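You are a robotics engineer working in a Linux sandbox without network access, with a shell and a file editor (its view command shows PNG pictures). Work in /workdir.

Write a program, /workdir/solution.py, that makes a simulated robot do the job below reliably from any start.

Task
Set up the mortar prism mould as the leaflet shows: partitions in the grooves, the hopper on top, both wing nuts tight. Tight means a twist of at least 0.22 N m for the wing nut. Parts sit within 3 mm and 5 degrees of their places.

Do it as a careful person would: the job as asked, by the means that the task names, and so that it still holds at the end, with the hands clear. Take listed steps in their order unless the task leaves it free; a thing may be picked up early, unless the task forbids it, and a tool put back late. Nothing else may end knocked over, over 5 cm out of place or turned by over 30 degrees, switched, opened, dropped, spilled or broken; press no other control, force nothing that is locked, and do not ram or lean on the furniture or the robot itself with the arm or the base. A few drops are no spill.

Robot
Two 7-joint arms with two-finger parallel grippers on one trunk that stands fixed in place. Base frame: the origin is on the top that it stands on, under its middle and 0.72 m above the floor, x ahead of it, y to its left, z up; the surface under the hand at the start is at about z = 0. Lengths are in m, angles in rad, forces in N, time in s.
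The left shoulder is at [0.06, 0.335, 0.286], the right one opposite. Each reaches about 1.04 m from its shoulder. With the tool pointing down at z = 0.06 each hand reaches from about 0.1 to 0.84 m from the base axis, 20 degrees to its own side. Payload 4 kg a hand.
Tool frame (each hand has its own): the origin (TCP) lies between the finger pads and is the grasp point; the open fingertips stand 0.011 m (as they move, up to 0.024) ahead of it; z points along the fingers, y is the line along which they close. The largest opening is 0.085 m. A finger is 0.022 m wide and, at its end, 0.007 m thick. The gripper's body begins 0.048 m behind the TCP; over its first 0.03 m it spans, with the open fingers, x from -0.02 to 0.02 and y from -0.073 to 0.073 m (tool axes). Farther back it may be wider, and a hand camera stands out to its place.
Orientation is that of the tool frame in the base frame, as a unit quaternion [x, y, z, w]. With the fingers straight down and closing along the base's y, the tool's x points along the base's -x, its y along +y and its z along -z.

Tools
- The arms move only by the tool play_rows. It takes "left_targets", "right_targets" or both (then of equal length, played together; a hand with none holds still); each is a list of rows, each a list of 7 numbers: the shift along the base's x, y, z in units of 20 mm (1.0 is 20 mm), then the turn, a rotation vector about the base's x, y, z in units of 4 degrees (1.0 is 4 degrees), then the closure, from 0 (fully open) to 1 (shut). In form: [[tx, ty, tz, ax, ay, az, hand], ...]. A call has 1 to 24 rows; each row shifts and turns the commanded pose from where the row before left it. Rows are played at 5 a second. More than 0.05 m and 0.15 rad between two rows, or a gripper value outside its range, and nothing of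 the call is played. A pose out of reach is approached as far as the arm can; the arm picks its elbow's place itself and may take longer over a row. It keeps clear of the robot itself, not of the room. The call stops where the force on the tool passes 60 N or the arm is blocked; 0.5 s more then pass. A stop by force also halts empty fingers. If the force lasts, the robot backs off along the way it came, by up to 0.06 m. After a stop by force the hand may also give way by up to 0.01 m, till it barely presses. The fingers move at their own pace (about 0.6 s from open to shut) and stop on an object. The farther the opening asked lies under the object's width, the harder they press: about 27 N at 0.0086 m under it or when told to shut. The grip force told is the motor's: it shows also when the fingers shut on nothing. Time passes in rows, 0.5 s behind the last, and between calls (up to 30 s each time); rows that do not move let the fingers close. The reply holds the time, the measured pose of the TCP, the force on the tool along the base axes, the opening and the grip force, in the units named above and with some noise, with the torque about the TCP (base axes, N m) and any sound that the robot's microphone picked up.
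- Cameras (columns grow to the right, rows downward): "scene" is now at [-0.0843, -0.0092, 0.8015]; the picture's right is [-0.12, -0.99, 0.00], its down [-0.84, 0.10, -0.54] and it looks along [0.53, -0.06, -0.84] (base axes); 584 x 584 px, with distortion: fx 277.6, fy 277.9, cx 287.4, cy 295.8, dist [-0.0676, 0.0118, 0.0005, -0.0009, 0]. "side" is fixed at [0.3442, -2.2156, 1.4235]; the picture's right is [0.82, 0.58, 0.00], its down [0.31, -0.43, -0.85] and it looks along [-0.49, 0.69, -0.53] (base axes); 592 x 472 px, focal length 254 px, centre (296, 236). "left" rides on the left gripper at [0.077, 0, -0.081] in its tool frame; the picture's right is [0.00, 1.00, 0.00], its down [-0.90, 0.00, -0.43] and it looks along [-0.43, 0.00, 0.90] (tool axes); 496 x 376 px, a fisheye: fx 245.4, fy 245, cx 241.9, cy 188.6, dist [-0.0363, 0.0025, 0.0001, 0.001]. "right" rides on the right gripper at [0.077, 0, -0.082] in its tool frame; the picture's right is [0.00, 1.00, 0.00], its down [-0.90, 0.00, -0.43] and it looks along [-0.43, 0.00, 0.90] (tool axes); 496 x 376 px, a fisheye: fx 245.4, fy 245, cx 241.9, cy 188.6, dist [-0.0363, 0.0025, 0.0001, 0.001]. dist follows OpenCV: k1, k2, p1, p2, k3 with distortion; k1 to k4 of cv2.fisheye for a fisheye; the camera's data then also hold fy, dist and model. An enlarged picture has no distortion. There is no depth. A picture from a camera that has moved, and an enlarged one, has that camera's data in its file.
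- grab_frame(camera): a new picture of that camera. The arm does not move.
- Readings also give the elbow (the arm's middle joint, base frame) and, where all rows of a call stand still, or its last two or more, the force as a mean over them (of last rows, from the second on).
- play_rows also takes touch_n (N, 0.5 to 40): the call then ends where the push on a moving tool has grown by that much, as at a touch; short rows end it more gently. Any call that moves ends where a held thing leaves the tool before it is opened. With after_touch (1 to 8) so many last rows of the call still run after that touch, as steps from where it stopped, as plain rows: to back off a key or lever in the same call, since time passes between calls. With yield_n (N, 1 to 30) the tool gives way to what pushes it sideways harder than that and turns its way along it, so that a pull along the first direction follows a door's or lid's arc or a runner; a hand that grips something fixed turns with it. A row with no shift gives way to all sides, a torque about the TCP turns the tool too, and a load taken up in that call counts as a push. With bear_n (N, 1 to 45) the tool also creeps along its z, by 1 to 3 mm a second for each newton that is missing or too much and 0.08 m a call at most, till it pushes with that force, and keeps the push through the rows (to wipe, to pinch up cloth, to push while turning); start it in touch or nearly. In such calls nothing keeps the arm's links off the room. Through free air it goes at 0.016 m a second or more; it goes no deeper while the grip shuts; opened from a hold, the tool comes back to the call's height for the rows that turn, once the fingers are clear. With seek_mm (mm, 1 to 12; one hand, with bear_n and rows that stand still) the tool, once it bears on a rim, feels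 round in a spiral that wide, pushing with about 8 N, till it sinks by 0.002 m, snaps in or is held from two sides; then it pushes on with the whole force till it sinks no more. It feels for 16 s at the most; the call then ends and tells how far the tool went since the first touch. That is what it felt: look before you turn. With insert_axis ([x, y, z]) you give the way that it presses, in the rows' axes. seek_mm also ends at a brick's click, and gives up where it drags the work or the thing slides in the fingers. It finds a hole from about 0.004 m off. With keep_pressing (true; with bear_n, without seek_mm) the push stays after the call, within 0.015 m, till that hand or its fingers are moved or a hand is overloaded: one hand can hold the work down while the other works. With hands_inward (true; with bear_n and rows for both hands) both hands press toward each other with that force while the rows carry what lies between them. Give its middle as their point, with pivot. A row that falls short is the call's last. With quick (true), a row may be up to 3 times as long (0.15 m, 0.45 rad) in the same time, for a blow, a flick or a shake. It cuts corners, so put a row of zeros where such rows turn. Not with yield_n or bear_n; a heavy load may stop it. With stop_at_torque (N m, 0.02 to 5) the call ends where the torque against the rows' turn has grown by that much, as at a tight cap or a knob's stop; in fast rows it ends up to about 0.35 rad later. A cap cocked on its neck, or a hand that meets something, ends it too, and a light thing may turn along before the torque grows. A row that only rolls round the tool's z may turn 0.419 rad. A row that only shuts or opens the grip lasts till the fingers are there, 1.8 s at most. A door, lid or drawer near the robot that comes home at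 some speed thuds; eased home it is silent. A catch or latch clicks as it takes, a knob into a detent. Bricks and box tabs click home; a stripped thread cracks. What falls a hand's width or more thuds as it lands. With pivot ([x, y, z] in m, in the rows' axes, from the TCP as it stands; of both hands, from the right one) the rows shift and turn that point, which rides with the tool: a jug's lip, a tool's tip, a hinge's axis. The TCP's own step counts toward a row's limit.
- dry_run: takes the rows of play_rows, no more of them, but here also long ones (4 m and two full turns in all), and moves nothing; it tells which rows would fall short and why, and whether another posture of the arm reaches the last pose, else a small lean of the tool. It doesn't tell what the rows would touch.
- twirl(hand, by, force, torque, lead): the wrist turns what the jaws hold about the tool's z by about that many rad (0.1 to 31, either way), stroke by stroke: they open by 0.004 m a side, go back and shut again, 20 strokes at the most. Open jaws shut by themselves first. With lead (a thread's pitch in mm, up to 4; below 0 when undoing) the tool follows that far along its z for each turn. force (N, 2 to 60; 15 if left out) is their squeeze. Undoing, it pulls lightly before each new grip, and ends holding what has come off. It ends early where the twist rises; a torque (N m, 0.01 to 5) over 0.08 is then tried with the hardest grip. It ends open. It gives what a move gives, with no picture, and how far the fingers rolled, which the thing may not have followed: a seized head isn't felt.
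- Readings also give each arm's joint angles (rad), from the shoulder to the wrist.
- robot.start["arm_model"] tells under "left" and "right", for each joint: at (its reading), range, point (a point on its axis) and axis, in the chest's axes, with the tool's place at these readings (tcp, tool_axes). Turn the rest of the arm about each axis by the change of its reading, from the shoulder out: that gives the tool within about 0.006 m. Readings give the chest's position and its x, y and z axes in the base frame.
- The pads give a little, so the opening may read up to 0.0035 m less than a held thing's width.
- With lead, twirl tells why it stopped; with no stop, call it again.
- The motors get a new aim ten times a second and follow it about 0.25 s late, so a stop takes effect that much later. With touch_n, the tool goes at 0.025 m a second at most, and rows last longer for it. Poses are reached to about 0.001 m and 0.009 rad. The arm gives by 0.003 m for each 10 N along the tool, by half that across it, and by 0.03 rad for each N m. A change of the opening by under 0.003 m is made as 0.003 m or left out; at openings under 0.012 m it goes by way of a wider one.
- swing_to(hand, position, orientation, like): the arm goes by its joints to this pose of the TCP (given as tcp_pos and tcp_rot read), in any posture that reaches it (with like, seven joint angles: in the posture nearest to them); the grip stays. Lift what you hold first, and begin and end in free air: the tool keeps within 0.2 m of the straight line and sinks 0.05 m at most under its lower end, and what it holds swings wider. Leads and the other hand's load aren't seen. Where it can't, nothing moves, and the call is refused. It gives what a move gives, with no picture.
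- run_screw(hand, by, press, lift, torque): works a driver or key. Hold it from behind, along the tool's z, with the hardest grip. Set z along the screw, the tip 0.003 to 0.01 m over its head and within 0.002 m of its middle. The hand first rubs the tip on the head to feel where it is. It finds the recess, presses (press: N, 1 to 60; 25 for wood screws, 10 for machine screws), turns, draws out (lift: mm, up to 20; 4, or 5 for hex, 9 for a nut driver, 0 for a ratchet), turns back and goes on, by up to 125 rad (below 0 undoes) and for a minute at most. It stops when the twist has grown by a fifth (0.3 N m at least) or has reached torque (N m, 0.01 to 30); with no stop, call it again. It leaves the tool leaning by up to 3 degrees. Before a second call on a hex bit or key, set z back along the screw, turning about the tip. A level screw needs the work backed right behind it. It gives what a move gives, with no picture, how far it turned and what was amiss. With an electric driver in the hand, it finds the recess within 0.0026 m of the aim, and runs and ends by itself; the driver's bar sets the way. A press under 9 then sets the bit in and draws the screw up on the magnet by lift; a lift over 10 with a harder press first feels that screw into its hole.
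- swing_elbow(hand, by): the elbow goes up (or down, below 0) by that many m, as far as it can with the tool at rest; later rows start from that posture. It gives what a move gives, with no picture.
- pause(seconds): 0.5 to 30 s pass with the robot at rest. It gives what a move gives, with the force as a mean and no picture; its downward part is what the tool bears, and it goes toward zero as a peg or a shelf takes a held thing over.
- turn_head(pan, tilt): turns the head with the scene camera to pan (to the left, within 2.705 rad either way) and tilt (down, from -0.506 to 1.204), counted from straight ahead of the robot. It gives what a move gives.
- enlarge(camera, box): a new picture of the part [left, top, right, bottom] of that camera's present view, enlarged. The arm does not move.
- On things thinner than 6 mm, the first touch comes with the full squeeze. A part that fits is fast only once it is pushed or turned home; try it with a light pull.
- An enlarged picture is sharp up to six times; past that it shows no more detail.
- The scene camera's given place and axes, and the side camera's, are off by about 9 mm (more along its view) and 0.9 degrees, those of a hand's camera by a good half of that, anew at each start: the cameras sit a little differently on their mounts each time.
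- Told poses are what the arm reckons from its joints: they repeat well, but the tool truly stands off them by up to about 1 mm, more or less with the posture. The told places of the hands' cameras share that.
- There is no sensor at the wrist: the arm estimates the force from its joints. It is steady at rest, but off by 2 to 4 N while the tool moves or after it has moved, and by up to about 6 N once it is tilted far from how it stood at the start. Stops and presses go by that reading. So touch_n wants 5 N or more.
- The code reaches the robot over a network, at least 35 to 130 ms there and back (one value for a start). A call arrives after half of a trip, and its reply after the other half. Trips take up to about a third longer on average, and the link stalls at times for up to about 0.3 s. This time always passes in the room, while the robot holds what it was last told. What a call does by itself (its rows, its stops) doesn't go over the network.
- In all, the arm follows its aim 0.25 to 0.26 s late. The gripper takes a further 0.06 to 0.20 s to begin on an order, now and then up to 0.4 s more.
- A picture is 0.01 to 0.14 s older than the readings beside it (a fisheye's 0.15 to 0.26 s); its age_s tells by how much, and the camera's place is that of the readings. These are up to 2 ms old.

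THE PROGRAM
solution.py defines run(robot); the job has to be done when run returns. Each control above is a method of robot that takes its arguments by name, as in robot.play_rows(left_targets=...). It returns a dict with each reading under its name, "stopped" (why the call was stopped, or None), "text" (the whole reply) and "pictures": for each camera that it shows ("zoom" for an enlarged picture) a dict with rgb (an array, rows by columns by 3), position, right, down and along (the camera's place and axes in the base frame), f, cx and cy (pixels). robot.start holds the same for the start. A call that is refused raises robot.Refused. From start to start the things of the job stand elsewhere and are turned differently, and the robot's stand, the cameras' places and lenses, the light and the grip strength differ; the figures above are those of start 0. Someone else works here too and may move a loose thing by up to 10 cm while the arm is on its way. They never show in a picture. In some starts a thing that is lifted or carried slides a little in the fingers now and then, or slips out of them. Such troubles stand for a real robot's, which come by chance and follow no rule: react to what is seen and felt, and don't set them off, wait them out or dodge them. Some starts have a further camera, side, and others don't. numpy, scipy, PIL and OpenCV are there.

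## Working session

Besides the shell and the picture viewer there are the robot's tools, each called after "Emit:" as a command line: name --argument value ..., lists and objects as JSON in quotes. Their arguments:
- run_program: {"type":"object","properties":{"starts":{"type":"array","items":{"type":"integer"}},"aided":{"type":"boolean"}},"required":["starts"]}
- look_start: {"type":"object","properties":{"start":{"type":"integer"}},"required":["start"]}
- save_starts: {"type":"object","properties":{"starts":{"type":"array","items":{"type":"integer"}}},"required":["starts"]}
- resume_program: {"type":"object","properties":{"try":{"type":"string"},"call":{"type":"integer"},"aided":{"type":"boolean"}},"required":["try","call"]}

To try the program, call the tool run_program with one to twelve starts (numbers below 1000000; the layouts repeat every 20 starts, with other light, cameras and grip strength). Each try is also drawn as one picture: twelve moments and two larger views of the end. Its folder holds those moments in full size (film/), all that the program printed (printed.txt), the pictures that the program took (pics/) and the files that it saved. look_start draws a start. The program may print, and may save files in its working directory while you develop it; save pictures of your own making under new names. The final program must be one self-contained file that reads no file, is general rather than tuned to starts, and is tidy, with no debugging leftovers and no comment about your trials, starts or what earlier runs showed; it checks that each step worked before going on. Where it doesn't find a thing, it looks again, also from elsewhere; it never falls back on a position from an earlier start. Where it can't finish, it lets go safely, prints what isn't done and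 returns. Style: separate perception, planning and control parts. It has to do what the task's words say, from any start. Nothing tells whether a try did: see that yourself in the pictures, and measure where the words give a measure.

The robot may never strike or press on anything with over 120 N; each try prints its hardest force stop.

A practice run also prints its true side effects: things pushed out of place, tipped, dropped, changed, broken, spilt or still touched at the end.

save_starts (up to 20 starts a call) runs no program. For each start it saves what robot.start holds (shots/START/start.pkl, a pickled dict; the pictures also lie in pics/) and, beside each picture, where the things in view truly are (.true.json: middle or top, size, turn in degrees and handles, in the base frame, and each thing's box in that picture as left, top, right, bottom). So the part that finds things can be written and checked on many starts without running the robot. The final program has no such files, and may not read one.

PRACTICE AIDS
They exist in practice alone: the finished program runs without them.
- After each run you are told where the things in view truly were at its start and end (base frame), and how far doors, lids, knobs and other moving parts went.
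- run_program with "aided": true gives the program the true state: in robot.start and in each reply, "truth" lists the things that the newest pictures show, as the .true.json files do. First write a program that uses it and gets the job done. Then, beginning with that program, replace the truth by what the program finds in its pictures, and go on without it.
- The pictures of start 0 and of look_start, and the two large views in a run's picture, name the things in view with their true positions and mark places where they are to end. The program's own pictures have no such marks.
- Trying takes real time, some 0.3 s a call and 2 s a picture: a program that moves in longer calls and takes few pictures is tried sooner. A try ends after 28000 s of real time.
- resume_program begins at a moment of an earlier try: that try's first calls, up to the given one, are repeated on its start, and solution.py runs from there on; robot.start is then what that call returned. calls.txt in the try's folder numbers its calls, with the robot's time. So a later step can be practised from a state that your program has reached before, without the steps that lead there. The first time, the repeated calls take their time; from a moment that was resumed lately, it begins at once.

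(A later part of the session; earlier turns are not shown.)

```bash
cd /workdir/dev; sed -n 980,1400p ../solution.py
```

```text
        for angle in np.arange(0, 180, 3.0):
            M = cv2.getRotationMatrix2D(tuple(middle), angle, 1.0)
            M[:, 2] += size / 2 - middle
            turned = cv2.warpAffine(self.share, M, (size, size))
            strip, cap = cv2.blur(turned, (3, along)), cv2.blur(turned, (across, 5))
            score = (cv2.blur(turned, (across, along))
                     - 0.5 * (np.roll(strip, flank, axis=1) + np.roll(strip, -flank, axis=1))
                     - 0.1 * (np.roll(cap, end, axis=0) + np.roll(cap, -end, axis=0)))
            back = cv2.invertAffineTransform(M)
            for row, column in np.argwhere((score > least) & (score >= cv2.dilate(score, disc(3)))):
                y, x = back @ (column, row, 1) * self.STEP + self.cells[0, 0, [1, 0]]
                peaks.append((score[row, column], x, y, np.arctan2(back[0, 1], back[1, 1])))
        frames, taken = [], Solids()
        spine = np.linspace(-0.45, 0.45, 31)[:, None] * length * X
        for _, x, y, yaw in sorted(peaks, reverse=True):
            frame = flat_pose(x, y, self.cells[0, 0, 2] + ground_at(self.base, (x, y, 0)), yaw)
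            if self.vacant(frame[:3, 3]) and taken.gaps(apply(frame, spine)).min(initial=1) > 4 * MM:
                frames.append(frame)
                taken += box(-length / 2, length / 2, -width / 2, width / 2, -1, 1).at(frame)
        return frames


def nearest_views(views, place, count=4):
    """The views that show a place from nearest."""
    showing = [view for view in views if view.sees(place[None])[0]]
    return sorted(showing, key=lambda view: np.linalg.norm(view.eye - place))[:count]


def steel_at_top(views, plate):
    """The share of steel along the long and the short sides of a plate's top face: just inside, and just outside."""
    hx, hy, hz = np.abs(plate.rest.shape.points).max(axis=0)
    xs, ys = np.linspace(4 * MM - hx, hx - 4 * MM, 40), np.linspace(2.5 * MM - hy, hy - 2.5 * MM, 40)
    sides = [lattice(xs[::2], [-hy - out, hy + out], [hz]) for out in (-2 * MM, 2.5 * MM)]
    ends = [lattice([-hx - out, hx + out], ys[::2], [hz]) for out in (-3 * MM, 4 * MM)]
    return colour_share(views, "steel", apply(plate.frame, sides + ends)).mean(axis=1)


def still_there(views, plate):
    """Whether steel shows where the top face of a level plate was seen before."""
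    return plate.rest.name != "askew" and steel_at_top(nearest_views(views, plate.place), plate)[0] > 0.45


def plate_guesses(frame, lying, ground):
    """Every way in which a plate could make a bar at that frame."""
    return [Thing(kind, rest, flat_pose(*frame[:2, 3], ground + rest.height, yaw_of(frame) + yaw), 0, ground)
            for kind in (PARTITION, END_PLATE) for rest in kind.rests if rest.name == lying
            for yaw in np.arange(0, rest.period - 1, np.pi)]


def find_level_plates(views, base, fixed):
    groups, plates = [], []
    for lying, height, width in (("upright", PLATE_HEIGHT + 2.5 * MM, 0.009), ("flat", 0.012, 0.037)):
        bars = ColourSlice(views, "steel", height, base, fixed).bars(0.166, width)
        groups += [plate_guesses(frame, lying, ground_at(base, frame[:3, 3])) for frame in bars]
    for rivals in groups:
        others = fixed + union(other[0].solids for other in groups if other is not rivals)
        near = nearest_views(views, rivals[0].place)
        fits = [rival.fitted(near, 0.006, others) for rival in rivals]
        for fit in fits:
            fit.score = (fit.score + steel_at_top(near, fit) @ (0.5, -0.5, 0.5, -0.5)) / 2
        plates.append(max(fits, key=lambda fit: fit.score))
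    return plates


def best_fit(views, rivals, reach, others):
    """Fit the likelier of the silhouette matches to the edges, and keep the best by both measures."""
    rivals = sorted(rivals, key=lambda rival: -rival.score)
    rivals = [rival for rival in rivals[:5] if rival.score > rivals[0].score - 0.12]
    fits = [rival.fitted(views, reach, others) for rival in rivals]
    for fit, rival in zip(fits, rivals):
        fit.score = (2 * fit.score + rival.score) / 3
    return max(fits, key=lambda fit: fit.score, default=None)


def find_coloured(views, kind, base, others, ground=None):
    """The hoppers, sleeves or nuts that at least two views agree on; on the bench or base plate, or at a given height."""
    sightings = [poses for view in views for poses in find_by_colour(view, kind, ground, base) if poses[0].score > 0.5]
    sightings = [poses for poses in sightings if others.gaps(poses[0].place[None] + 0.01 * Z).min() > 3 * MM]
    sightings.sort(key=lambda poses: -poses[0].score)
    size, found = np.abs(kind.shape.points[:, :2]).max(), []
    while sightings and len(found) < kind.count + 3:
        first = sightings[0][0]
        agreeing = [poses for poses in sightings if distance(poses[0].frame, first.frame) < 0.4 * size + 0.007]
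        sightings = [poses for poses in sightings if distance(poses[0].frame, first.frame) > size + 0.007]
        if len(agreeing) > 1:
            rivals = [thing for poses in agreeing[:2] for thing in poses[:3]]
            found.append(best_fit(nearest_views(views, first.place), rivals, 0.003 + 0.03 * size, others))
    return found


def apart(things):
    """The things without those that are poorer sightings of another."""
    return [thing for thing in things
            if not any(other.score > thing.score and distance(other.frame, thing.frame) < 0.018 for other in things)]


def find_parts(views, base, fixed, wanted, mishaps, unmoved):
    """The loose parts. Of look-alikes, those near the base plate are taken to be its own."""

    def likeliest(found):
        def merit(thing):
            return thing.score - max(distance(thing.frame, base.frame) - 0.5, 0)

        found = sorted((thing for thing in found if merit(thing) > 0.48), key=merit, reverse=True)
        return [thing for kind in PARTS for thing in [t for t in found if t.kind is kind][:wanted[kind] + 1]]

    plates = wanted[END_PLATE] + wanted[PARTITION]
    found = find_plates(views, base, fixed, plates, mishaps, unmoved) if plates else []
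    things = likeliest(plate if wanted[plate.kind] else askew(PARTITION, plate.pose, plate.score) for plate in found)
    for kind in (HOPPER, SLEEVE, NUT):
        others = fixed + union(thing.solids for thing in things)
        found = find_coloured(views, kind, base, others) if wanted[kind] else []
        if kind is HOPPER and wanted[kind] and mishaps and all(thing.score < SURE for thing in found):
            found += filter(None, [find_fallen_hopper(views, others)])
        if kind in SMALL_PARTS and mishaps and sum(thing.score > SURE for thing in found) < wanted[kind]:
            found = apart(found + [thing for ground in LEDGES for thing in find_coloured(views, kind, base, others, ground)
                                   if on_ledge(views, thing, base, others)])
        things += likeliest(found)[:wanted[kind]]
    return things


def recognise_plate(views, thing, others, wanted):
    """A plate as close views show it. It may be of the other kind, if that is wanted, lean, or have been pushed along."""
    def best_of(rivals):
        fits = [rival.fitted(views, 0.01, others).fitted(views, 0.003, others) for rival in rivals if wanted[rival.kind]]
        return max(fits, key=lambda fit: fit.score + 0.03 * (fit.kind is thing.kind) - 0.08 * (fit.rest.name == "askew"))

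    def level(plate):
        return plate_guesses(plate.frame, "upright" if abs(plate.pose[2, 2]) > 0.7 else "flat", plate.ground)

    def in_any_way(plate):
        turns = (PARTITION, np.eye(4)), (END_PLATE, np.eye(4)), (END_PLATE, HALF_TURN)
        found = best_of([plate] + level(plate))
        if found.score < CERTAIN or found.rest.name == "askew":
            found = best_of([found] + [askew(kind, found.pose @ S @ turn(X, lean * DEG)) for kind, S in turns for lean in (0, -15, 15)])
        return best_of([found] + level(found)) if found.rest.name == "askew" else found

    found = in_any_way(thing)
    if found.score < CERTAIN:
        pushed = best_of(Thing(thing.kind, thing.rest, thing.frame @ shift(along * MM), 0, thing.ground) for along in range(-60, 61, 12))
        found = max(found, in_any_way(pushed), key=lambda fit: fit.score - distance(fit.frame, thing.frame))
    return found


def recognise(views, thing, others, wanted):
    """A thing as close views show it, or None if it is not about where it was."""
    kind, frame = thing.kind, thing.frame
    if kind in THICKNESS:
        found = recognise_plate(views, thing, others, wanted)
    elif kind is HOPPER:
        found = thing.fitted(views, 0.01, others).fitted(views, 0.003, others)
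    else:
        near = [poses for poses in find_by_colour(views[-1], kind, thing.ground) if distance(poses[0].frame, frame) < 0.03]
        rivals = min(near, key=lambda poses: distance(poses[0].frame, frame), default=[])
        fits = filter(None, [best_fit(views, rivals, 0.002, others), thing.fitted(views, 0.004, others)])
        found = max((fit.fitted(views, 0.001, others) for fit in fits), key=lambda fit: fit.score)
    return found if found.score > 0.5 else None


def fit_held(views, kind, guess, tool, others, jolted=False):
    """The fit of a part in the jaws, where it may have slid down or swung between the pads.

    A partition is seen edge on, which tells little of its swing; unless jolted, it is taken to be as it was grasped.
    """
    across = tool[:3, 1]
    level = unit(np.cross(across, Z))
    pads = pose(guess[:3, 3], np.c_[level, across, np.cross(level, across)])
    in_pads = inverse(pads) @ guess
    shape = Group([(kind.shape, in_pads)])
    swings = jolted or kind is not PARTITION
    sideways = 3 * MM if jolted or kind in (END_PLATE, HOPPER) else MM
    sigma = [sideways, MM, 4 * MM, 0.012, 0.1 if swings else 0.002, 0.05 if kind is NUT else 0.012]
    starts = [lifted(pads, -sunk * MM) for sunk in (0, 4, 8, 12)]
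    if kind is NUT and tilt_of(guess) < 0.2:
        starts += [start @ turn(Z, yaw * DEG) for start in starts for yaw in (-22, 22)]
        sigma[5] = 0.3
    fits = [fit_shape(views, shape, start, sigma, 0.002, others, prior=pads) for start in starts]
    if jolted or swings and max(fit.support for fit in fits) < 0.75:
        starts = [lifted(pads, -sunk * MM) @ turn(Y, angle * DEG) for angle in (-5, 5, -10, 10, -15, 15) for sunk in (-4, 0, 5)]
        fits += [fit_shape(views, shape, start, sigma, 0.003, others, prior=pads) for start in starts]
    best = max(fits, key=lambda fit: fit.support * min(fit.count / (0.7 * fits[0].count + 1), 1) - 4 * distance(fit.pose, pads))
    best = fit_shape(views, shape, best.pose, sigma, 0.0015, others, prior=pads)
    best.pose = best.pose @ in_pads
    return best


def fit_offered(view, kind, guess, others):
    """The fit of a plate that the other hand holds out by its edges; it may have slid or rolled there."""
    sigma = [5 * MM, 4 * MM, 3 * MM, 0.15, 0.03, 0.06]
    starts = [lifted(guess, -sunk * MM) @ turn(X, roll * DEG) for sunk in (0, 5) for roll in (0, -15, 15, -30, 30)]
    fits = [fit_shape([view], kind.shape, start, sigma, 0.004, others, prior=guess) for start in starts]
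    return max(fits, key=lambda fit: fit.support - 0.2 * angle_between(fit.pose, guess))


def fit_mould(views, scene, guess, kind):
    """The frame of the base plate, by what shows of that which guides a kind of part: the grooves, or the pins and studs."""
    sigma = [MM, MM, 0.5 * MM, 0.002, 0.002, 0.005]
    shape = scene.mould() if kind is PARTITION else BASE.shape
    screens = union(thing.solids for thing in scene.assembled()[1:] if kind is not PARTITION)
    fit = fit_shape(views, shape, guess, sigma, 0.002, screens.at(guess @ inverse(scene.base.frame)))
    return fit.pose if fit.support > 0.4 else guess


def misfit(kind, part, seat):
    """How far a part is from its seat: in place, and in turn. A nut may be anywhere along its thread."""
    if kind is NUT:
        seat = lifted(seat, np.clip(part[2, 3] - seat[2, 3], -NUT_TRAVEL, 0))
    if kind in SMALL_PARTS:
        return distance(part, seat), min(tilt_of(part), np.pi - tilt_of(part))
    return distance(part, seat), min(angle_between(part @ S, seat) for S in symmetries(kind, flips=True))


def beside_grooves(views, scene, frame, partition):
    """How far a partition's worse end is beside its groove. The end plates have play, so they are fitted anew."""
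    views, move = [view.hiding(PARTITION.shape.solids.at(partition)) for view in views], frame @ inverse(scene.base.frame)
    ends, offsets = apply(partition, lattice([-PARTITION_SIZE[0] / 2, PARTITION_SIZE[0] / 2], [0], [PLATE_HEIGHT / 2])), []
    for plate in (slot.thing for slot in scene.steps[0]):
        others = union(thing.solids.at(move) for thing in scene.assembled() if thing is not plate)
        fit = fit_shape(views, END_PLATE.shape, move @ plate.pose, [MM, MM, 0.3 * MM, 0.01, 0.002, 0.005], 0.002, others)
        end = min(apply(inverse(fit.pose), ends), key=lambda end: abs(end[1]))
        offsets.append(np.abs(end[0] - GROOVES).min())
    return max(offsets)


def find_seated(views, scene, frame, slot, guesses):
    """The part in a slot, whether it sits right, and its pose for the arm whose `frame` of the base plate is given."""
    kind = slot.kind
    frame = fit_mould([view.hiding(kind.shape.solids.at(guesses[0])) for view in views], scene, frame, kind)
    back, others = scene.base.frame @ inverse(frame), scene.mould().solids.at(frame)
    sigma = [1.5 * MM, 1.5 * MM, MM, 0.01, 0.01, 0.2 if kind is NUT else 0.01]
    fit = max((fit_shape(views, kind.shape, guess, sigma, 0.003, others) for guess in guesses), key=lambda fit: fit.support)
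    thing = standing(kind, back @ fit.pose, fit.support)
    off, turned = misfit(kind, thing.pose, scene.seat(slot))
    seated = (fit.support > SURE and off < 3.5 * MM and turned < 3 * DEG
              and (kind is not PARTITION or beside_grooves(views, scene, frame, fit.pose) < 1.3 * MM))
    return thing, seated, fit.pose


# ======================================================================
# Perception: parts that have fallen and lie askew
# ======================================================================

SURE, CERTAIN, FALL_REACH = 0.7, 0.83, 0.22


class ColourField:
    """For one view, how far points show outside the patches of a colour (below 0: inside)."""

    def __init__(self, view, colour):
        mask = getattr(view.colours, colour)
        outside, inside = (ndimage.distance_transform_edt(~(m & view.clear)) for m in (mask, ~mask))
        self.view, self.layers = view, np.dstack([outside - inside, view.clear]).astype(np.float32)

    def at(self, poses, points):
        """For each pose and each point that it carries: that distance in m, and whether the point shows."""
        placed = points @ poses[:, :3, :3].transpose(0, 2, 1) + poses[:, None, :3, 3]
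        pixels, shows = np.moveaxis(sample(self.layers, self.view.project(placed)), 2, 0)
        return pixels * np.linalg.norm(poses[:, None, :3, 3] - self.view.eye, axis=2) / self.view.f[0], shows


def plate_match(fields, kind, poses, blur):
    """How well a plate at each pose explains the patches of steel: 1 at best.

    Only the faces that mirror the ceiling look like steel; the others take the colour of what they stand on.
    """
    half, normals = np.abs(kind.shape.points).max(axis=0), np.array([Y, Z, -Y, -Z])
    corners = normals + np.roll(normals, -1, axis=0)
    points = half * np.concatenate([corners[:, None] + np.linspace(-0.9, 0.9, 6)[:, None] * X,
                                    normals[:, None] + np.array([-1, 1, -0.8, -0.3, 0.3, 0.8])[:, None] * X], axis=1)
    faces = normals @ poses[:, :3, :3].transpose(0, 2, 1)
    gain, total = 0, 0
    for field in fields:
        sight = unit(field.view.eye - poses[:, None, :3, 3])
        facing = (faces * sight).sum(axis=2)
        bright = (facing > 0.1) & (2 * facing * faces[..., 2] - sight[..., 2] > 0.1)
        off, shows = (a.reshape(len(poses), 4, -1) for a in field.at(poses, points.reshape(-1, 3)))
        weights = np.repeat(np.dstack([bright ^ np.roll(bright, -1, axis=1), 3 * bright, bright]), (6, 2, 4), axis=2) * shows
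        off[..., 8:] = np.maximum(off[..., 8:], 0)
        gain += (weights * (np.exp(-0.5 * (off / blur) ** 2) - 0.5 * (off > 2 * blur))).sum(axis=(1, 2))
        total += weights.sum(axis=(1, 2))
    return gain / np.maximum(total, 8 * len(fields))


def hopper_match(fields, kind, poses, blur):
    """The share of a hopper at each pose that shows within the patches of its colour."""
    votes = [field.at(poses, kind.spheres.centres[::6]) for field in fields]
    gain = sum(shows * np.exp(-0.5 * (np.maximum(off, 0) / blur) ** 2) for off, shows in votes)
    return gain.mean(axis=1) / np.maximum(sum(shows for _, shows in votes).mean(axis=1), 0.4 * len(fields))


def climb(match, start, spread):
    """The pose near `start` that matches best, and its match. `spread` is for the shifts in the base's axes and the turns in its own."""
    random, middle, spread = np.random.default_rng(0), np.zeros(6), np.diag(spread)
    for blur in np.geomspace(6 * MM, 1.5 * MM, 8):
        steps = middle + random.standard_normal((160, 6)) @ spread
        poses = np.tile(start, (len(steps), 1, 1))
        poses[:, :3, 3] += steps[:, :3]
        poses[:, :3, :3] = start[:3, :3] @ Rotation.from_rotvec(steps[:, 3:]).as_matrix()
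        scores = match(poses, blur)
        best = steps[np.argsort(-scores)[:20]]
        middle = best.mean(axis=0)
        spread = np.linalg.cholesky(np.cov(best.T) + 0.15 * spread.T @ spread).T
    return scores.max(), poses[scores.argmax()]


def askew(kind, part, score=0.0):
    """The thing for a part at any pose."""
    frame = flat_pose(*part[:3, 3], yaw_of(part))
    rest = Rest("askew", kind.shape, inverse(frame) @ part, part[2, 3], 2 * np.pi, (4 * MM, 0.12, 0.04))
    return Thing(kind, rest, frame, score)


def fit_askew(views, kind, starts, spread, others):
    """The part that shows near one of the starts, in whatever way it lies."""
    fields = [ColourField(view, kind.colour or "steel") for view in views]

    def match(poses, blur):
        placed = kind.spheres.centres[::9] @ poses[:, :3, :3].transpose(0, 2, 1) + poses[:, None, :3, 3]
        sunk = np.minimum(near.gaps(placed.reshape(-1, 3)).min(axis=0).reshape(len(poses), -1), 0).mean(axis=1)
        return (hopper_match if kind is HOPPER else plate_match)(fields, kind, poses, blur) + sunk / (2 * MM)

    near = BENCH + others.only(others.gaps(starts[0][None, :3, 3])[:, 0] < 0.15)
    peaks = sorted((climb(match, start, spread) for start in starts), key=lambda peak: -peak[0])
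    fits = [askew(kind, part @ S).fitted(views, 0.005, others) for score, part in peaks[:4] if score > peaks[0][0] - 0.15
            for S in (np.eye(4), turn(Z, np.pi))[:1 + (kind is END_PLATE)]]
    fits = [askew(kind, fit.pose, (fit.score + match(fit.pose[None], 2 * MM)[0]) / 2) for fit in fits]
    return max(fits, key=lambda fit: fit.score)


def unexplained(views, points, solids):
    """The share of the lines of sight through the points that meet none of the solids on their way to the bench."""
    eyes = [view.eye for view in views]
    return np.mean([~solids.hide(eye + (points - eye) * eye[2] / (eye[2] - points[:, 2:]), eye) for eye in eyes])


def find_fallen_plates(views, base, fixed, sure, mishaps):
    """Plates in any attitude, other than the sure ones, near the places of the mishaps."""
    found, spine = [], np.linspace(-0.07, 0.07, 8)[:, None] * X
    for height in (0.012, 0.03, 0.05, 0.08):
        others = fixed + union(plate.solids for plate in sure + [plate for plate in found if plate.score > SURE])
        pale = above_base(others, base).grown(5 * MM)
        for frame in ColourSlice(views, "steel", height, base, others).bars(0.166, 0.028, 0.3):
            near = nearest_views(views, frame[:3, 3], 6)
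            if (np.linalg.norm((mishaps - frame[:3, 3])[:, :2], axis=1).min() < FALL_REACH
                    and unexplained(near, apply(frame, spine), pale) > 0.2):
                starts = [lifted(frame, -0.006) @ turn(X, roll) for roll in np.arange(8) * np.pi / 8]
                found += [fit_askew(near, kind, starts, [0.012, 0.012, 0.012, 0.15, 0.12, 0.1], others) for kind in THICKNESS]
    return found


def overlap(thing, solids):
    """The share of a thing that lies within the solids."""
    return (solids.gaps(apply(thing.pose, thing.kind.spheres.centres)).min(axis=0) < 0).mean()


def above_base(solids, base):
    return solids.only(solids.gaps(base.place[None] + BASE_TOP / 2 * Z)[:, 0] > 0)


def find_plates(views, base, fixed, count, mishaps, unmoved):
    """The plates that stand or lie level. Too few are made up from those known to be unmoved, then from those that lie askew."""
    level = find_level_plates(views, base, fixed)
    taken = above_base(fixed, base) + union(plate.solids.grown(2 * MM) for plate in level if plate.score > SURE)
    missed = [Thing(plate.kind, plate.rest, plate.frame, SURE, plate.ground) for plate in unmoved if overlap(plate, taken) < 0.2]
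    level += missed[:max(count - sum(plate.score > SURE for plate in level), 0)]
    sure = [plate for plate in level if plate.score >= SURE]
    fallen = find_fallen_plates(views, base, fixed, sure, np.array(mishaps)) if mishaps and len(sure) < count else []
    plates = []
    for plate in sorted(level + fallen, key=lambda plate: -plate.score - 0.05 * (plate in level)):
        others = above_base(fixed, base) + union(other.solids for other in plates)
        middles = apply(plate.pose, plate.kind.spheres.centres)
        if overlap(plate, others) < 0.2 and (plate in level or borne(plate, others) and unexplained(
                nearest_views(views, plate.place, 6), middles, others.grown(3 * MM)) > 0.15):
            plates.append(plate)
    return [askew(plate.kind, plate.pose, plate.score) if propped(plate) else plate for plate in plates]


def propped(plate):
    """Whether a plate that was fitted as lying flat rests on something other than the ground."""
    return plate.rest.name == "flat" and (plate.place[2] > plate.ground + plate.rest.height + 3 * MM or tilt_of(plate.frame) > 0.08)


def find_fallen_hopper(views, others):
    """The hopper in any attitude and at any height, or None."""
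    sightings = [(poses[0], view.eye) for view in views for poses in find_by_colour(view, HOPPER)]
    sightings = sorted(sightings, key=lambda sighting: -sighting[0].score)[:3]
    starts = [moved(thing.frame, (eye - thing.place) * height / eye[2]) for thing, eye in sightings for height in (0.01, 0.05, 0.09)]
    if starts:
        return fit_askew(nearest_views(views, starts[0][:3, 3], 6), HOPPER, starts, [0.02, 0.02, 0.02, 0.25, 0.2, 0.15], others)
    return None


def on_ledge(views, thing, base, solids):
    """Whether something bears a small part at the height of its underside: one of the solids, or low clutter on the bench."""
    foot = np.array([*thing.place[:2], thing.ground])
    if thing.ground > BASE_TOP:
        return solids.gaps(foot[None]).min() < 5 * MM
    ring = [turn(Z, angle)[:3, 0] * 0.03 + foot for angle in np.arange(24) * np.pi / 12]
    return not ground_at(base, foot) and colour_share(views, "bench", np.array([ring])).mean() < 0.3


def borne(thing, others):
    """Whether something can bear the thing: the bench, low clutter, one of the other solids or, if it is sure, a plate that it hides."""
    highest = 0.02 + PLATE_HEIGHT * (thing.score > SURE)
    return thing.points[:, 2].min() < highest or others.gaps(thing.points).min() < 4 * MM


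# ======================================================================
# Planning: the arms' kinematics, clearances and routes
# ======================================================================


class Kinematics:
    """One 7-joint arm, from the robot's own account of its joints."""

    def __init__(self, model, chest):
        self.at = np.array(model["at"])
        self.limits = np.array(model["range"])
        self.points = apply(chest, model["point"])
        self.axes = unit(np.array(model["axis"]) @ chest[:3, :3].T)
        tool = Rotation.from_matrix(np.array(model["tool_axes"]).T).as_matrix()
```

```bash
cd /workdir/dev; sed -n 1400,1880p ../solution.py
```

```text
        tool = Rotation.from_matrix(np.array(model["tool_axes"]).T).as_matrix()
        self.tool = chest @ pose(model["tcp"], tool)
        upright, points, axes = (a[0] for a in self.forward(np.zeros((1, 7))))
        self.signs = np.sign(axes[:, 1] + axes[:, 2])
        self.shoulder = np.array([points[0, 0], points[0, 1], points[1, 2]])
        self.upper = points[3, 2] - points[1, 2]
        self.fore = points[5, 2] - points[3, 2]
        self.hand = upright[2, 3] - points[5, 2]
        self.upright = upright[:3, :3]

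    def forward(self, q):
        """Tool poses, joint points and joint axes for rows of joint angles."""
        n = len(q)
        R, t = np.tile(np.eye(3), (n, 1, 1)), np.zeros((n, 3))
        points, axes = np.empty((n, 7, 3)), np.empty((n, 7, 3))
        for j in range(7):
            points[:, j] = R @ self.points[j] + t
            axes[:, j] = R @ self.axes[j]
            K = np.cross(np.eye(3), self.axes[j])
            angle = (q[:, j] - self.at[j])[:, None, None]
            R = R @ (np.eye(3) + np.sin(angle) * K + (1 - np.cos(angle)) * (K @ K))
            t = points[:, j] - R @ self.points[j]
        T = np.tile(np.eye(4), (n, 1, 1))
        T[:, :3, :3] = R @ self.tool[:3, :3]
        T[:, :3, 3] = R @ self.tool[:3, 3] + t
        return T, points, axes

    def settle(self, q, T, steps=4):
        """The least change of the joints q that brings the tool to T, and the error left."""
        q = np.array(q, float)
        for step in range(steps + 1):
            now, points, axes = self.forward(q)
            spin = Rotation.from_matrix(T[..., :3, :3] @ now[:, :3, :3].transpose(0, 2, 1))
            error = np.hstack([T[..., :3, 3] - now[:, :3, 3], spin.as_rotvec()])
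            if step == steps:
                return q, np.linalg.norm(error, axis=1)
            J = np.concatenate([np.cross(axes, now[:, None, :3, 3] - points), axes], axis=2)
            gram = J.transpose(0, 2, 1) @ J + 1e-4 * np.eye(6)
            q += (J @ np.linalg.solve(gram, error[..., None]))[..., 0]

    def margin(self, q):
        """How far the joints are from their nearest limit."""
        return np.minimum(q - self.limits[:, 0], self.limits[:, 1] - q).min(axis=-1)

    def postures(self, T, swivels):
        """Joint angles that reach T with the elbow swung that far from its highest place."""
        to_wrist = T[:3, 3] - self.hand * T[:3, 2] - self.shoulder
        reach = np.linalg.norm(to_wrist)
        bend = (reach ** 2 - self.upper ** 2 - self.fore ** 2) / (2 * self.upper * self.fore)
        if abs(bend) > 0.985:
            return np.empty((0, 7))
        way = to_wrist / reach
        up = unit(Z - way[2] * way)
        along = (reach ** 2 + self.upper ** 2 - self.fore ** 2) / (2 * reach)
        out = np.cos(swivels)[:, None] * up + np.sin(swivels)[:, None] * np.cross(way, up)
        elbow = along * way + np.sqrt(self.upper ** 2 - along ** 2) * out
        upper, fore = unit(elbow), unit(to_wrist - elbow)
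        hinge = unit(np.cross(upper, fore))
        first = np.stack([np.cross(hinge, upper), hinge, upper], axis=2)
        second = np.stack([np.cross(hinge, fore), hinge, fore], axis=2)
        last = second.transpose(0, 2, 1) @ T[:3, :3] @ self.upright.T

        def angles(R, side):
            return np.stack([np.arctan2(side * R[:, 1, 2], side * R[:, 0, 2]),
                             side * np.arccos(np.clip(R[:, 2, 2], -1, 1)),
                             np.arctan2(side * R[:, 2, 1], -side * R[:, 2, 0])], axis=1)

        elbows = np.full((len(swivels), 1), np.arccos(bend))
        q = np.vstack([np.hstack([angles(first, side), elbows, angles(last, 1)]) for side in (1, -1)]) * self.signs
        q = q[self.margin(q) > 0]
        if not len(q):
            return q
        q, error = self.settle(q, T, 3)
        return q[(error < 0.001) & (self.margin(q) > 0)]


JOINT_MARGIN, GENTLE_SWAY = 0.12, 5 * DEG
LINK_CLEARANCE, TRAVEL_CLEARANCE, NARROW = 0.015, 0.012, 0.4
TRUNK = box(-0.16, 0.05, -0.05, 0.05, 0, 0.9)


def least_gap(solids, centres, radii):
    """For each row of sphere centres, the least distance of its spheres to the solids."""
    middle = (centres.min(axis=1) + centres.max(axis=1)) / 2
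    extent = (np.linalg.norm(centres - middle[:, None], axis=2) + radii).max(axis=1)
    near = solids.gaps(middle) < extent + 0.05
    least = np.full(len(centres), 0.05)
    for i in np.flatnonzero(near.any(axis=1)):
        rows = near[i]
        gaps = solids.only([i]).gaps(centres[rows].reshape(-1, 3)).reshape(rows.sum(), -1) - radii
        least[rows] = np.minimum(least[rows], gaps.min(axis=1))
    return least


def carried(body, poses):
    """The body's sphere centres at each of the poses."""
    poses = np.asarray(poses)
    return body.centres @ poses[:, :3, :3].transpose(0, 2, 1) + poses[:, None, :3, 3]


def body_gap(solids, body, poses):
    return least_gap(solids, carried(body, poses), body.radii)


def sphere_gap(centres, radii, others, other_radii):
    between = np.linalg.norm(centres[:, :, None] - others[..., None, :, :], axis=3)
    return (between - radii[:, None] - other_radii).min(axis=(1, 2))


def link_spheres(kinematics, q):
    """Sphere centres along upper arm, forearm and wrist for rows of joint angles, and their radii."""
    tools, points, _ = kinematics.forward(q)
    shoulder, elbow, wrist, flange = points[:, 1], points[:, 3], points[:, 5], points[:, 6]
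    chain = [shoulder + s * (elbow - shoulder) for s in np.linspace(0.3, 1, 7)]
    chain += [elbow + s * (wrist - elbow) for s in np.linspace(0.2, 1, 7)]
    chain += [wrist + s * (flange - wrist) for s in np.linspace(0.3, 0.95, 4)]
    radii = [0.052] * 5 + [0.06, 0.072, 0.058] + [0.05] * 5 + [0.058] + [0.048] * 4
    return np.stack(chain, axis=1), np.array(radii), tools


def straight(A, B, extra_turn=0.0, step=0.04, turn_step=0.13):
    """Tool poses from A to B; the roll about the tool's z is changed by extra_turn."""
    axis = np.cross(A[:3, 2], B[:3, 2])
    lean = unit(axis) * np.arctan2(np.linalg.norm(axis), A[:3, 2] @ B[:3, 2])
    rest = (Rotation.from_rotvec(lean).as_matrix() @ A[:3, :3]).T @ B[:3, :3]
    roll = np.arctan2(rest[1, 0], rest[0, 0]) + extra_turn
    if distance(A, B) < 1e-4 and np.linalg.norm(lean) < 1e-3:
        turn_step *= 2.5
    n = int(np.ceil(max(distance(A, B) / step, np.hypot(roll, np.linalg.norm(lean)) / turn_step, 1e-3)))
    shares = np.arange(1, n + 1)[:, None] / n
    poses = np.tile(np.eye(4), (n, 1, 1))
    poses[:, :3, 3] = A[:3, 3] + shares * (B[:3, 3] - A[:3, 3])
    poses[:, :3, :3] = (Rotation.from_rotvec(shares * lean).as_matrix() @ A[:3, :3]
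                        @ Rotation.from_rotvec(shares * roll * Z).as_matrix())
    return list(poses)


def through(poses, step=0.04):
    return [T for A, B in zip(poses, poses[1:]) for T in straight(A, B, step=step)]


class Route:
    """Tool poses to follow, with swings by the joints (each to a pose and a posture) between two stretches."""

    def __init__(self, before, swings=(), after=()):
        self.before, self.swings, self.after = list(before), list(swings), list(after)

    def __len__(self):
        return len(self.before) + len(self.after) + 20 * len(self.swings)


def raised(T, height, x=None, y=None):
    return pose([T[0, 3] if x is None else x, T[1, 3] if y is None else y, max(T[2, 3], height)], T[:3, :3])


class Router:
    """Finds postures and routes for one arm among fixed solids and the other arm."""

    def __init__(self, kinematics, solids, other_arm, body, laden=False):
        self.kinematics, self.other_arm, self.body, self.laden = kinematics, other_arm, body, laden
        self.link_room, self.hand_room, self.sway = LINK_CLEARANCE, TRAVEL_CLEARANCE, np.inf
        self.futile = []
        x, y, z = kinematics.shoulder
        self.inward = -np.sign(y)
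        self.column = cylinder(x, y, 0.05, 0, z + 0.06)
        self.solids = solids + TRUNK + cylinder(x, -y, 0.052, 0, z + 0.06)

    def narrow(self):
        """Make do with less clearance from now on. Returns whether that is a change."""
        ample = self.link_room == LINK_CLEARANCE
        self.link_room, self.hand_room = NARROW * LINK_CLEARANCE, NARROW * TRAVEL_CLEARANCE
        return ample

    def link_gap(self, q):
        """How far the arm's links are from everything, and the hand from the robot itself."""
        centres, radii, tools = link_spheres(self.kinematics, q)
        hand = carried(Spheres(self.body.centres[::4], self.body.radii[::4]), tools), self.body.radii[::4]
        other = self.other_arm.centres, self.other_arm.radii
        return np.min([least_gap(self.solids, centres, radii),
                       least_gap(self.column, centres[:, 10:], radii[10:]) + 0.01,
                       sphere_gap(centres, radii, *other), sphere_gap(*hand, *other) + 0.008,
                       sphere_gap(*hand, centres[:, :7], radii[:7])], axis=0)

    def hand_gap(self, poses):
        return body_gap(self.solids + self.column, self.body, poses)

    def trace(self, q, poses):
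        """The joint angles along tool poses, for each row of q, and whether the arm can follow."""
        trail, able = [], np.ones(len(q), bool)
        floor = np.minimum(JOINT_MARGIN, self.kinematics.margin(q) - 0.01)
        for T in poses:
            before = q
            q, error = self.kinematics.settle(q, T, 2)
            able &= (error < 0.002) & (self.kinematics.margin(q) > floor) & (np.abs(q - before).max(axis=1) < 0.45)
            trail.append(q)
            if not able.any():
                break
        return np.stack(trail, axis=1), able

    def awkwardness(self, q):
        """Least for an elbow that is high and inward, with shoulder and wrist bent the usual way."""
        elbow = self.kinematics.forward(q)[1][:, 3]
        return -3 * elbow[:, 2] - self.inward * elbow[:, 1] + 0.8 * (q[:, 1] < 0) + 0.8 * (q[:, 5] < 0)

    def postures(self, T, then=()):
        """Clear postures at T from which the tool can go on through `then`, the best first."""
        q = self.kinematics.postures(T, np.linspace(-1.5, 1.5, 21))
        q = q[self.kinematics.margin(q) > JOINT_MARGIN + 0.04]
        if not len(q):
            return q
        trail, able = self.trace(q, [T] + through([T, *then]))
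        q, trail = q[able], trail[able]
        if not len(q):
            return q
        ends = trail[:, [0, trail.shape[1] // 2, -1]]
        gap = self.link_gap(ends.reshape(-1, 7)).reshape(len(q), -1).min(axis=1)
        order = np.argsort(self.awkwardness(q) - 20 * gap - 2 * np.minimum(self.kinematics.margin(trail).min(axis=1), 0.6))
        return q[order[gap[order] > self.link_room + 0.003]]

    def follows(self, q, poses, then=()):
        """The joint angles at the last pose, if the links stay clear all the way and through `then`."""
        trail, able = self.trace(q[None], poses + through([poses[-1], *then]))
        if not able[0]:
            return None
        gaps = self.link_gap(np.vstack([q, trail[0]]))
        return trail[0, len(poses) - 1] if gaps.min() > min(self.link_room, gaps[0] - MM) else None

    def can_swing(self, first, last, clear):
        """Whether a swing between two postures keeps near the straight line, level and clear."""
        if any(np.abs([first, last] - ends)[:, :4].max() < 0.7 for ends in self.futile):
            return False
        swing = np.linspace(first, last, 30)
        tools = self.kinematics.forward(swing)[0]
        stray = tools - np.linspace(tools[0], tools[-1], 30)
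        if (np.linalg.norm(stray[:, :3, 3], axis=1).max() > (0.1 if self.futile else 0.17)
                or np.linalg.norm(stray[:, 2, :3], axis=1).max() > self.sway
                or tools[:, 2, 3].min() < tools[[0, -1], 2, 3].min() - 0.04
                or tools[:, 2, 2].max() > tools[[0, -1], 2, 2].max() + 0.3):
            return False
        gaps = self.link_gap(swing)
        return gaps.min() > min(self.link_room, gaps[0] - MM) and clear(tools)

    def easier_posture(self, q, T):
        """A much less awkward posture for the same tool pose, to which the arm can swing; or None."""
        limit = self.awkwardness(q[None])[0] - 0.35
        return next((other for other in self.postures(T)[:8] if self.awkwardness(other[None])[0] < limit
                     and self.can_swing(q, other, lambda tools: self.hand_gap(tools).min() > 2 * TRAVEL_CLEARANCE)), None)

    @staticmethod
    def unbending(q):
        """The postures by which a wrist that is bent backward straightens, rolls by half a turn, and bends the usual way."""
        rolled = q - np.pi * np.sign(q) * (0, 0, 0, 0, 1, 0, 1)
        postures = np.array([q, rolled, rolled])
        postures[:, 5] *= (0.1, -0.1, -1)
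        return postures[:3 * (q[5] < 0)]

    def upright(self, q):
        """Postures with the upper arm upright, among which the shoulder turns from one side to the other while the tool rests."""
        postures = np.array([(a, 0, 0.45 * self.inward - a, 1.8, 0, np.pi - 1.8, 0) for a in np.linspace(-2, 2, 7)])
        return postures * self.kinematics.signs + q * (0, 0, 0, 0, 0, 0, 1)

    def swing_chain(self, first, lasts, hubs, clear):
        """A short chain of swings from `first` to one of `lasts`, by way of the hubs; None if none is found."""
        nodes = np.vstack([first, lasts, *hubs])
        apart = np.linalg.norm((nodes[:, None] - nodes) * (1, 1, 1, 1, 0.7, 0.7, 0.3), axis=2)
        left = apart[:, 1:len(lasts) + 1].min(axis=1)
        queue, done = [(0.0, 0.0, [0])], set()
        for _ in range(1500):
            while queue and queue[0][2][-1] in done:
                heapq.heappop(queue)
            if not queue:
                break
            _, cost, chain = heapq.heappop(queue)
            if len(chain) > 1 and not self.can_swing(*nodes[chain[-2:]], clear):
                continue
            if 0 < chain[-1] <= len(lasts):
                return nodes[chain[1:]]
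            done.add(chain[-1])
            for node, step in enumerate(0.5 + apart[chain[-1]] ** 2):
                heapq.heappush(queue, (cost + step + 2 * left[node], cost + step, chain + [node]))
        return None

    def route(self, q, start, goal, then=(), swings=0):
        """A clear route from the present pose to the goal, with no swing, one or several; or None."""
        ends = self.hand_gap([start, goal])
        if ends[1] < 0:
            return None
        limits = np.minimum(ends - MM, self.hand_room)

        def clear(poses):
            away = np.linalg.norm(np.array(poses)[:, None, :3, 3] - [start[:3, 3], goal[:3, 3]], axis=2)
            return (self.hand_gap(poses) > np.minimum((limits + 0.05 * away).min(axis=1), self.hand_room)).all()

        def distinct(poses):
            return poses[:1] + [B for A, B in zip(poses, poses[1:]) if distance(A, B) > MM]

        def legs(A, B):
            lift, drop = raised(start, A[2, 3]), raised(goal, B[2, 3])
            return through(distinct([start, lift, A]), 0.03), through(distinct([B, drop, goal]), 0.03)

        mid_y = self.kinematics.shoulder[1] + 0.2 * self.inward
        stations = [(start, goal)] + [(raised(start, h), raised(goal, h)) for h in (0.15, 0.2, 0.3)]
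        stations += [(raised(start, h, x, y), raised(goal, h, x, y))
                     for h in (0.2, 0.3) for x, y in ((0.36, None), (0.38, mid_y), (0.45, mid_y))]
        for A, B in stations if not swings else ():
            out, back = legs(A, B)
            roll = rotation_between(A, B) @ A[:3, 2]
            for extra in (0.0, -2 * np.pi * np.sign(roll)):
                poses = out + straight(A, B, extra) + back
                if clear(poses) and self.follows(q, poses, then) is not None:
                    return Route(poses)

        arrivals = self.postures(goal, then) if swings else ()
        for A, B in (stations[2:] if swings == 1 else stations[:4]) if len(arrivals) else ():
            out, back = legs(A, B)
            first = self.follows(q, out) if out else q
            if first is None or not clear(out + [B] + back):
                continue
            trail, able = self.trace(arrivals[:12], [goal] + back[::-1] + [B])
            lasts = [last for last in trail[able, -1] if self.follows(last, [B] + back, then) is not None]
            if not lasts or min(A[2, 3], B[2, 3]) < 0.12:
                continue
            turned = [turn(Z, yaw) @ A for yaw in np.arange(6) * np.pi / 3]
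            hubs = [A, B] + [raised(T, 0.28, 0.42, y) for T in turned for y in (mid_y, mid_y + 0.2 * self.inward)]
            hubs = [self.postures(T)[::3] for T in hubs] if swings > 1 else []
            hubs += [self.unbending(first), self.upright(first), self.upright(lasts[0])] * (swings > 1)
            chain = self.swing_chain(first, lasts, hubs, clear)
            if chain is not None:
                return Route(out, zip([*self.kinematics.forward(chain)[0][:-1], B], chain), back)
        return None

    def way_out(self, q, start):
        """A short move that takes the hand clear of what it stands close to, or the joints off their limits; or None."""
        def freedom(poses, joints):
            return np.minimum(self.hand_gap(poses) / self.hand_room, 1.5).mean() + min(4 * self.kinematics.margin(joints[None])[0], 2.5)

        best, least = (freedom([start], q) + 0.15, None), min(self.hand_gap([start])[0], self.hand_room)
        for bearing, (out, up) in itertools.product(np.arange(12) * np.pi / 6, ((0.04, 0.02), (0.07, 0.04), (0.05, 0))):
            poses = straight(start, moved(start, turn(Z, bearing)[:3, :3] @ (out, 0, up)), step=0.01)
            joints = self.follows(q, poses) if self.hand_gap(poses).min() > least - 0.2 * MM else None
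            if joints is not None and freedom(poses, joints) > best[0]:
                best = freedom(poses, joints), poses
        return best[1]

    def best_route(self, q, start, goals, then):
        """A route to one of the goals: an early one, by a short way; with no swing or, under a load, with those that sway least."""
        for swings, self.sway in [(0, 0)] + [(1, GENTLE_SWAY), (2, GENTLE_SWAY)] * self.laden + [(1, np.inf), (2, np.inf)]:
            best = None
            for rank, goal in enumerate(goals):
                if best and best[0] < 2 * rank + len(straight(start, goal)):
                    continue
                route = self.route(q, start, goal, then, swings)
                if route and (not best or 2 * rank + len(route) < best[0]):
                    best = 2 * rank + len(route), route
            if best:
                return best[1]
        return None


# ======================================================================
# Planning: the scene, the leaflet's steps, and ways to hold each part
# ======================================================================

BENCH = box(-1, 2, -2, 2, -1, 0)
HALF_TURN = turn(Z, np.pi)
TIPPING_TILT = 33 * DEG


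class Slot:
    """A part's place in the base plate's frame. From `depth` above it the part can touch the mould."""

    def __init__(self, kind, seat, depth):
        self.kind, self.seat, self.depth = kind, seat, depth
        self.thing, self.tight = None, False

    @property
    def done(self):
        return bool(self.thing) and (self.tight or self.kind is not NUT)

    @property
    def gap(self):
        """How far a nut on its stud is above its sleeve."""
        return self.thing.pose[2, 3] - SLEEVE_TOP


def leaflet_steps():
    plates, rim = BASE_TOP + PLATE_HEIGHT / 2, BASE_TOP + PLATE_HEIGHT
    ears = rim + EAR_THICKNESS
    return [[Slot(END_PLATE, turn(Z, yaw) @ shift(0, -PIN_Y, plates), PIN_TOP - BASE_TOP) for yaw in (0, np.pi)],
            [Slot(PARTITION, flat_pose(x, 0, plates, np.pi / 2), PLATE_HEIGHT) for x in GROOVES],
            [Slot(HOPPER, flat_pose(0, 0, rim, np.pi / 2), STUD_TOP - rim)],
            [Slot(SLEEVE, shift(0, y, ears + SLEEVE_HEIGHT / 2), STUD_TOP - ears) for y in (-STUD_Y, STUD_Y)],
            [Slot(NUT, shift(0, y, STUD_TOP - 4 * MM), 4 * MM) for y in (-STUD_Y, STUD_Y)]]


class Scene:
    """What is known of the room, the base plate, the loose parts and those set in their slots."""

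    def __init__(self):
        self.walls, self.room, self.base, self.things = {}, Solids(), None, []
        self.steps, self.failures, self.mishaps = leaflet_steps(), [], []
        self.spots, self.elbow_room = np.empty((0, 3)), np.empty(0)

    @property
    def slots(self):
        return [slot for step in self.steps for slot in step]

    def map_room(self, bench, margin):
        """Take the walls and leaflets from a map of the bench. A wall that it does not show stays where it was seen."""
        self.walls.update(bench.walls())
        walls = union(self.walls.values())
        self.room = (walls + bench.leaflets(walls)).grown(margin)

    def vacant(self, kind):
        return [slot for slot in self.slots if slot.kind is kind and not slot.thing]

    def open_slots(self):
        """The unfinished slots of the leaflet's first unfinished step."""
        return next(filter(None, ([slot for slot in step if not slot.done] for step in self.steps)), [])

    def progress(self):
        return sum(bool(slot.thing) + slot.done for slot in self.slots)

    def assembled(self):
        return [self.base] + [slot.thing for slot in self.slots if slot.thing]

    def wanted(self):
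        return {kind: len(self.vacant(kind)) for kind in PARTS}

    def fixed(self):
        return self.room + union(thing.solids for thing in self.assembled())

    def obstacles(self, without=None):
        return self.fixed() + union(thing.solids for thing in self.things if thing is not without)

    def mould(self):
        """All that is assembled, as one shape in the base plate's frame."""
        back = inverse(self.base.frame)
        return Group([(thing.kind.shape, back @ thing.pose) for thing in self.assembled()])

    def seat(self, slot):
        """Where the slot's part has to go. Partitions follow the end plates, which have play on their pins."""
        seat = self.base.frame @ slot.seat
        if slot.kind is PARTITION:
            ends = []
            for plate in (other.thing for other in self.steps[0]):
                grooves = apply(plate.pose, [(x, 0, 0) for x in GROOVES])
                ends.append(grooves[np.linalg.norm(grooves - seat[:3, 3], axis=1).argmin()])
            way = ends[1] - ends[0]
            seat = flat_pose(*np.mean(ends, axis=0)[:2], seat[2, 3], np.arctan2(way[1], way[0]))
        return seat

    def way_round(self, start, end):
        """Places to pass between two others, so that a small part is not carried over the mould's open cells."""
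        cells = box(-0.1, 0.1, -0.105, 0.105, -1, 1).at(self.base.frame)
        corners = apply(self.base.frame, lattice([-0.125, 0.125], [-0.135, 0.135], [0]))
        ways = [np.array([start, *via, end]) * (1, 1, 0) for count in range(3) for via in itertools.permutations(corners, count)]
        ways = [way for way in ways if not any(cells.hide(b[None], a)[0] for a, b in zip(way, way[1:]))]
        return min(ways, key=lambda way: np.linalg.norm(np.diff(way, axis=0), axis=1).sum(), default=[])[1:-1]

    def bare_round(self, points):
        """How far the bare bench top reaches round the points, at the least."""
        nearest = np.linalg.norm(self.spots[:, None, :2] - points[::1 + len(points) // 40, :2], axis=2).argmin(axis=0)
        return self.elbow_room[nearest].min()

    def bareness(self, place):
        """How far the bare bench top reaches round the spots near a place, on average."""
        return self.elbow_room[np.linalg.norm(self.spots[:, :2] - place[:2], axis=1) < 0.06].mean()

    def replace(self, thing, other=None):
        self.things = [t for t in self.things if t is not thing] + [other] * bool(other)

    def note(self, thing):
        """Take up a loose thing, in place of any other that was thought to be where it is."""
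        self.things = [other for other in self.things if overlap(other, thing.solids.grown(2 * MM)) < 0.2] + [thing]

    def supposing(self, thing, other):
        """This scene with one loose thing put in another's stead."""
        scene = copy.copy(self)
        scene.replace(thing, other)
        return scene
```

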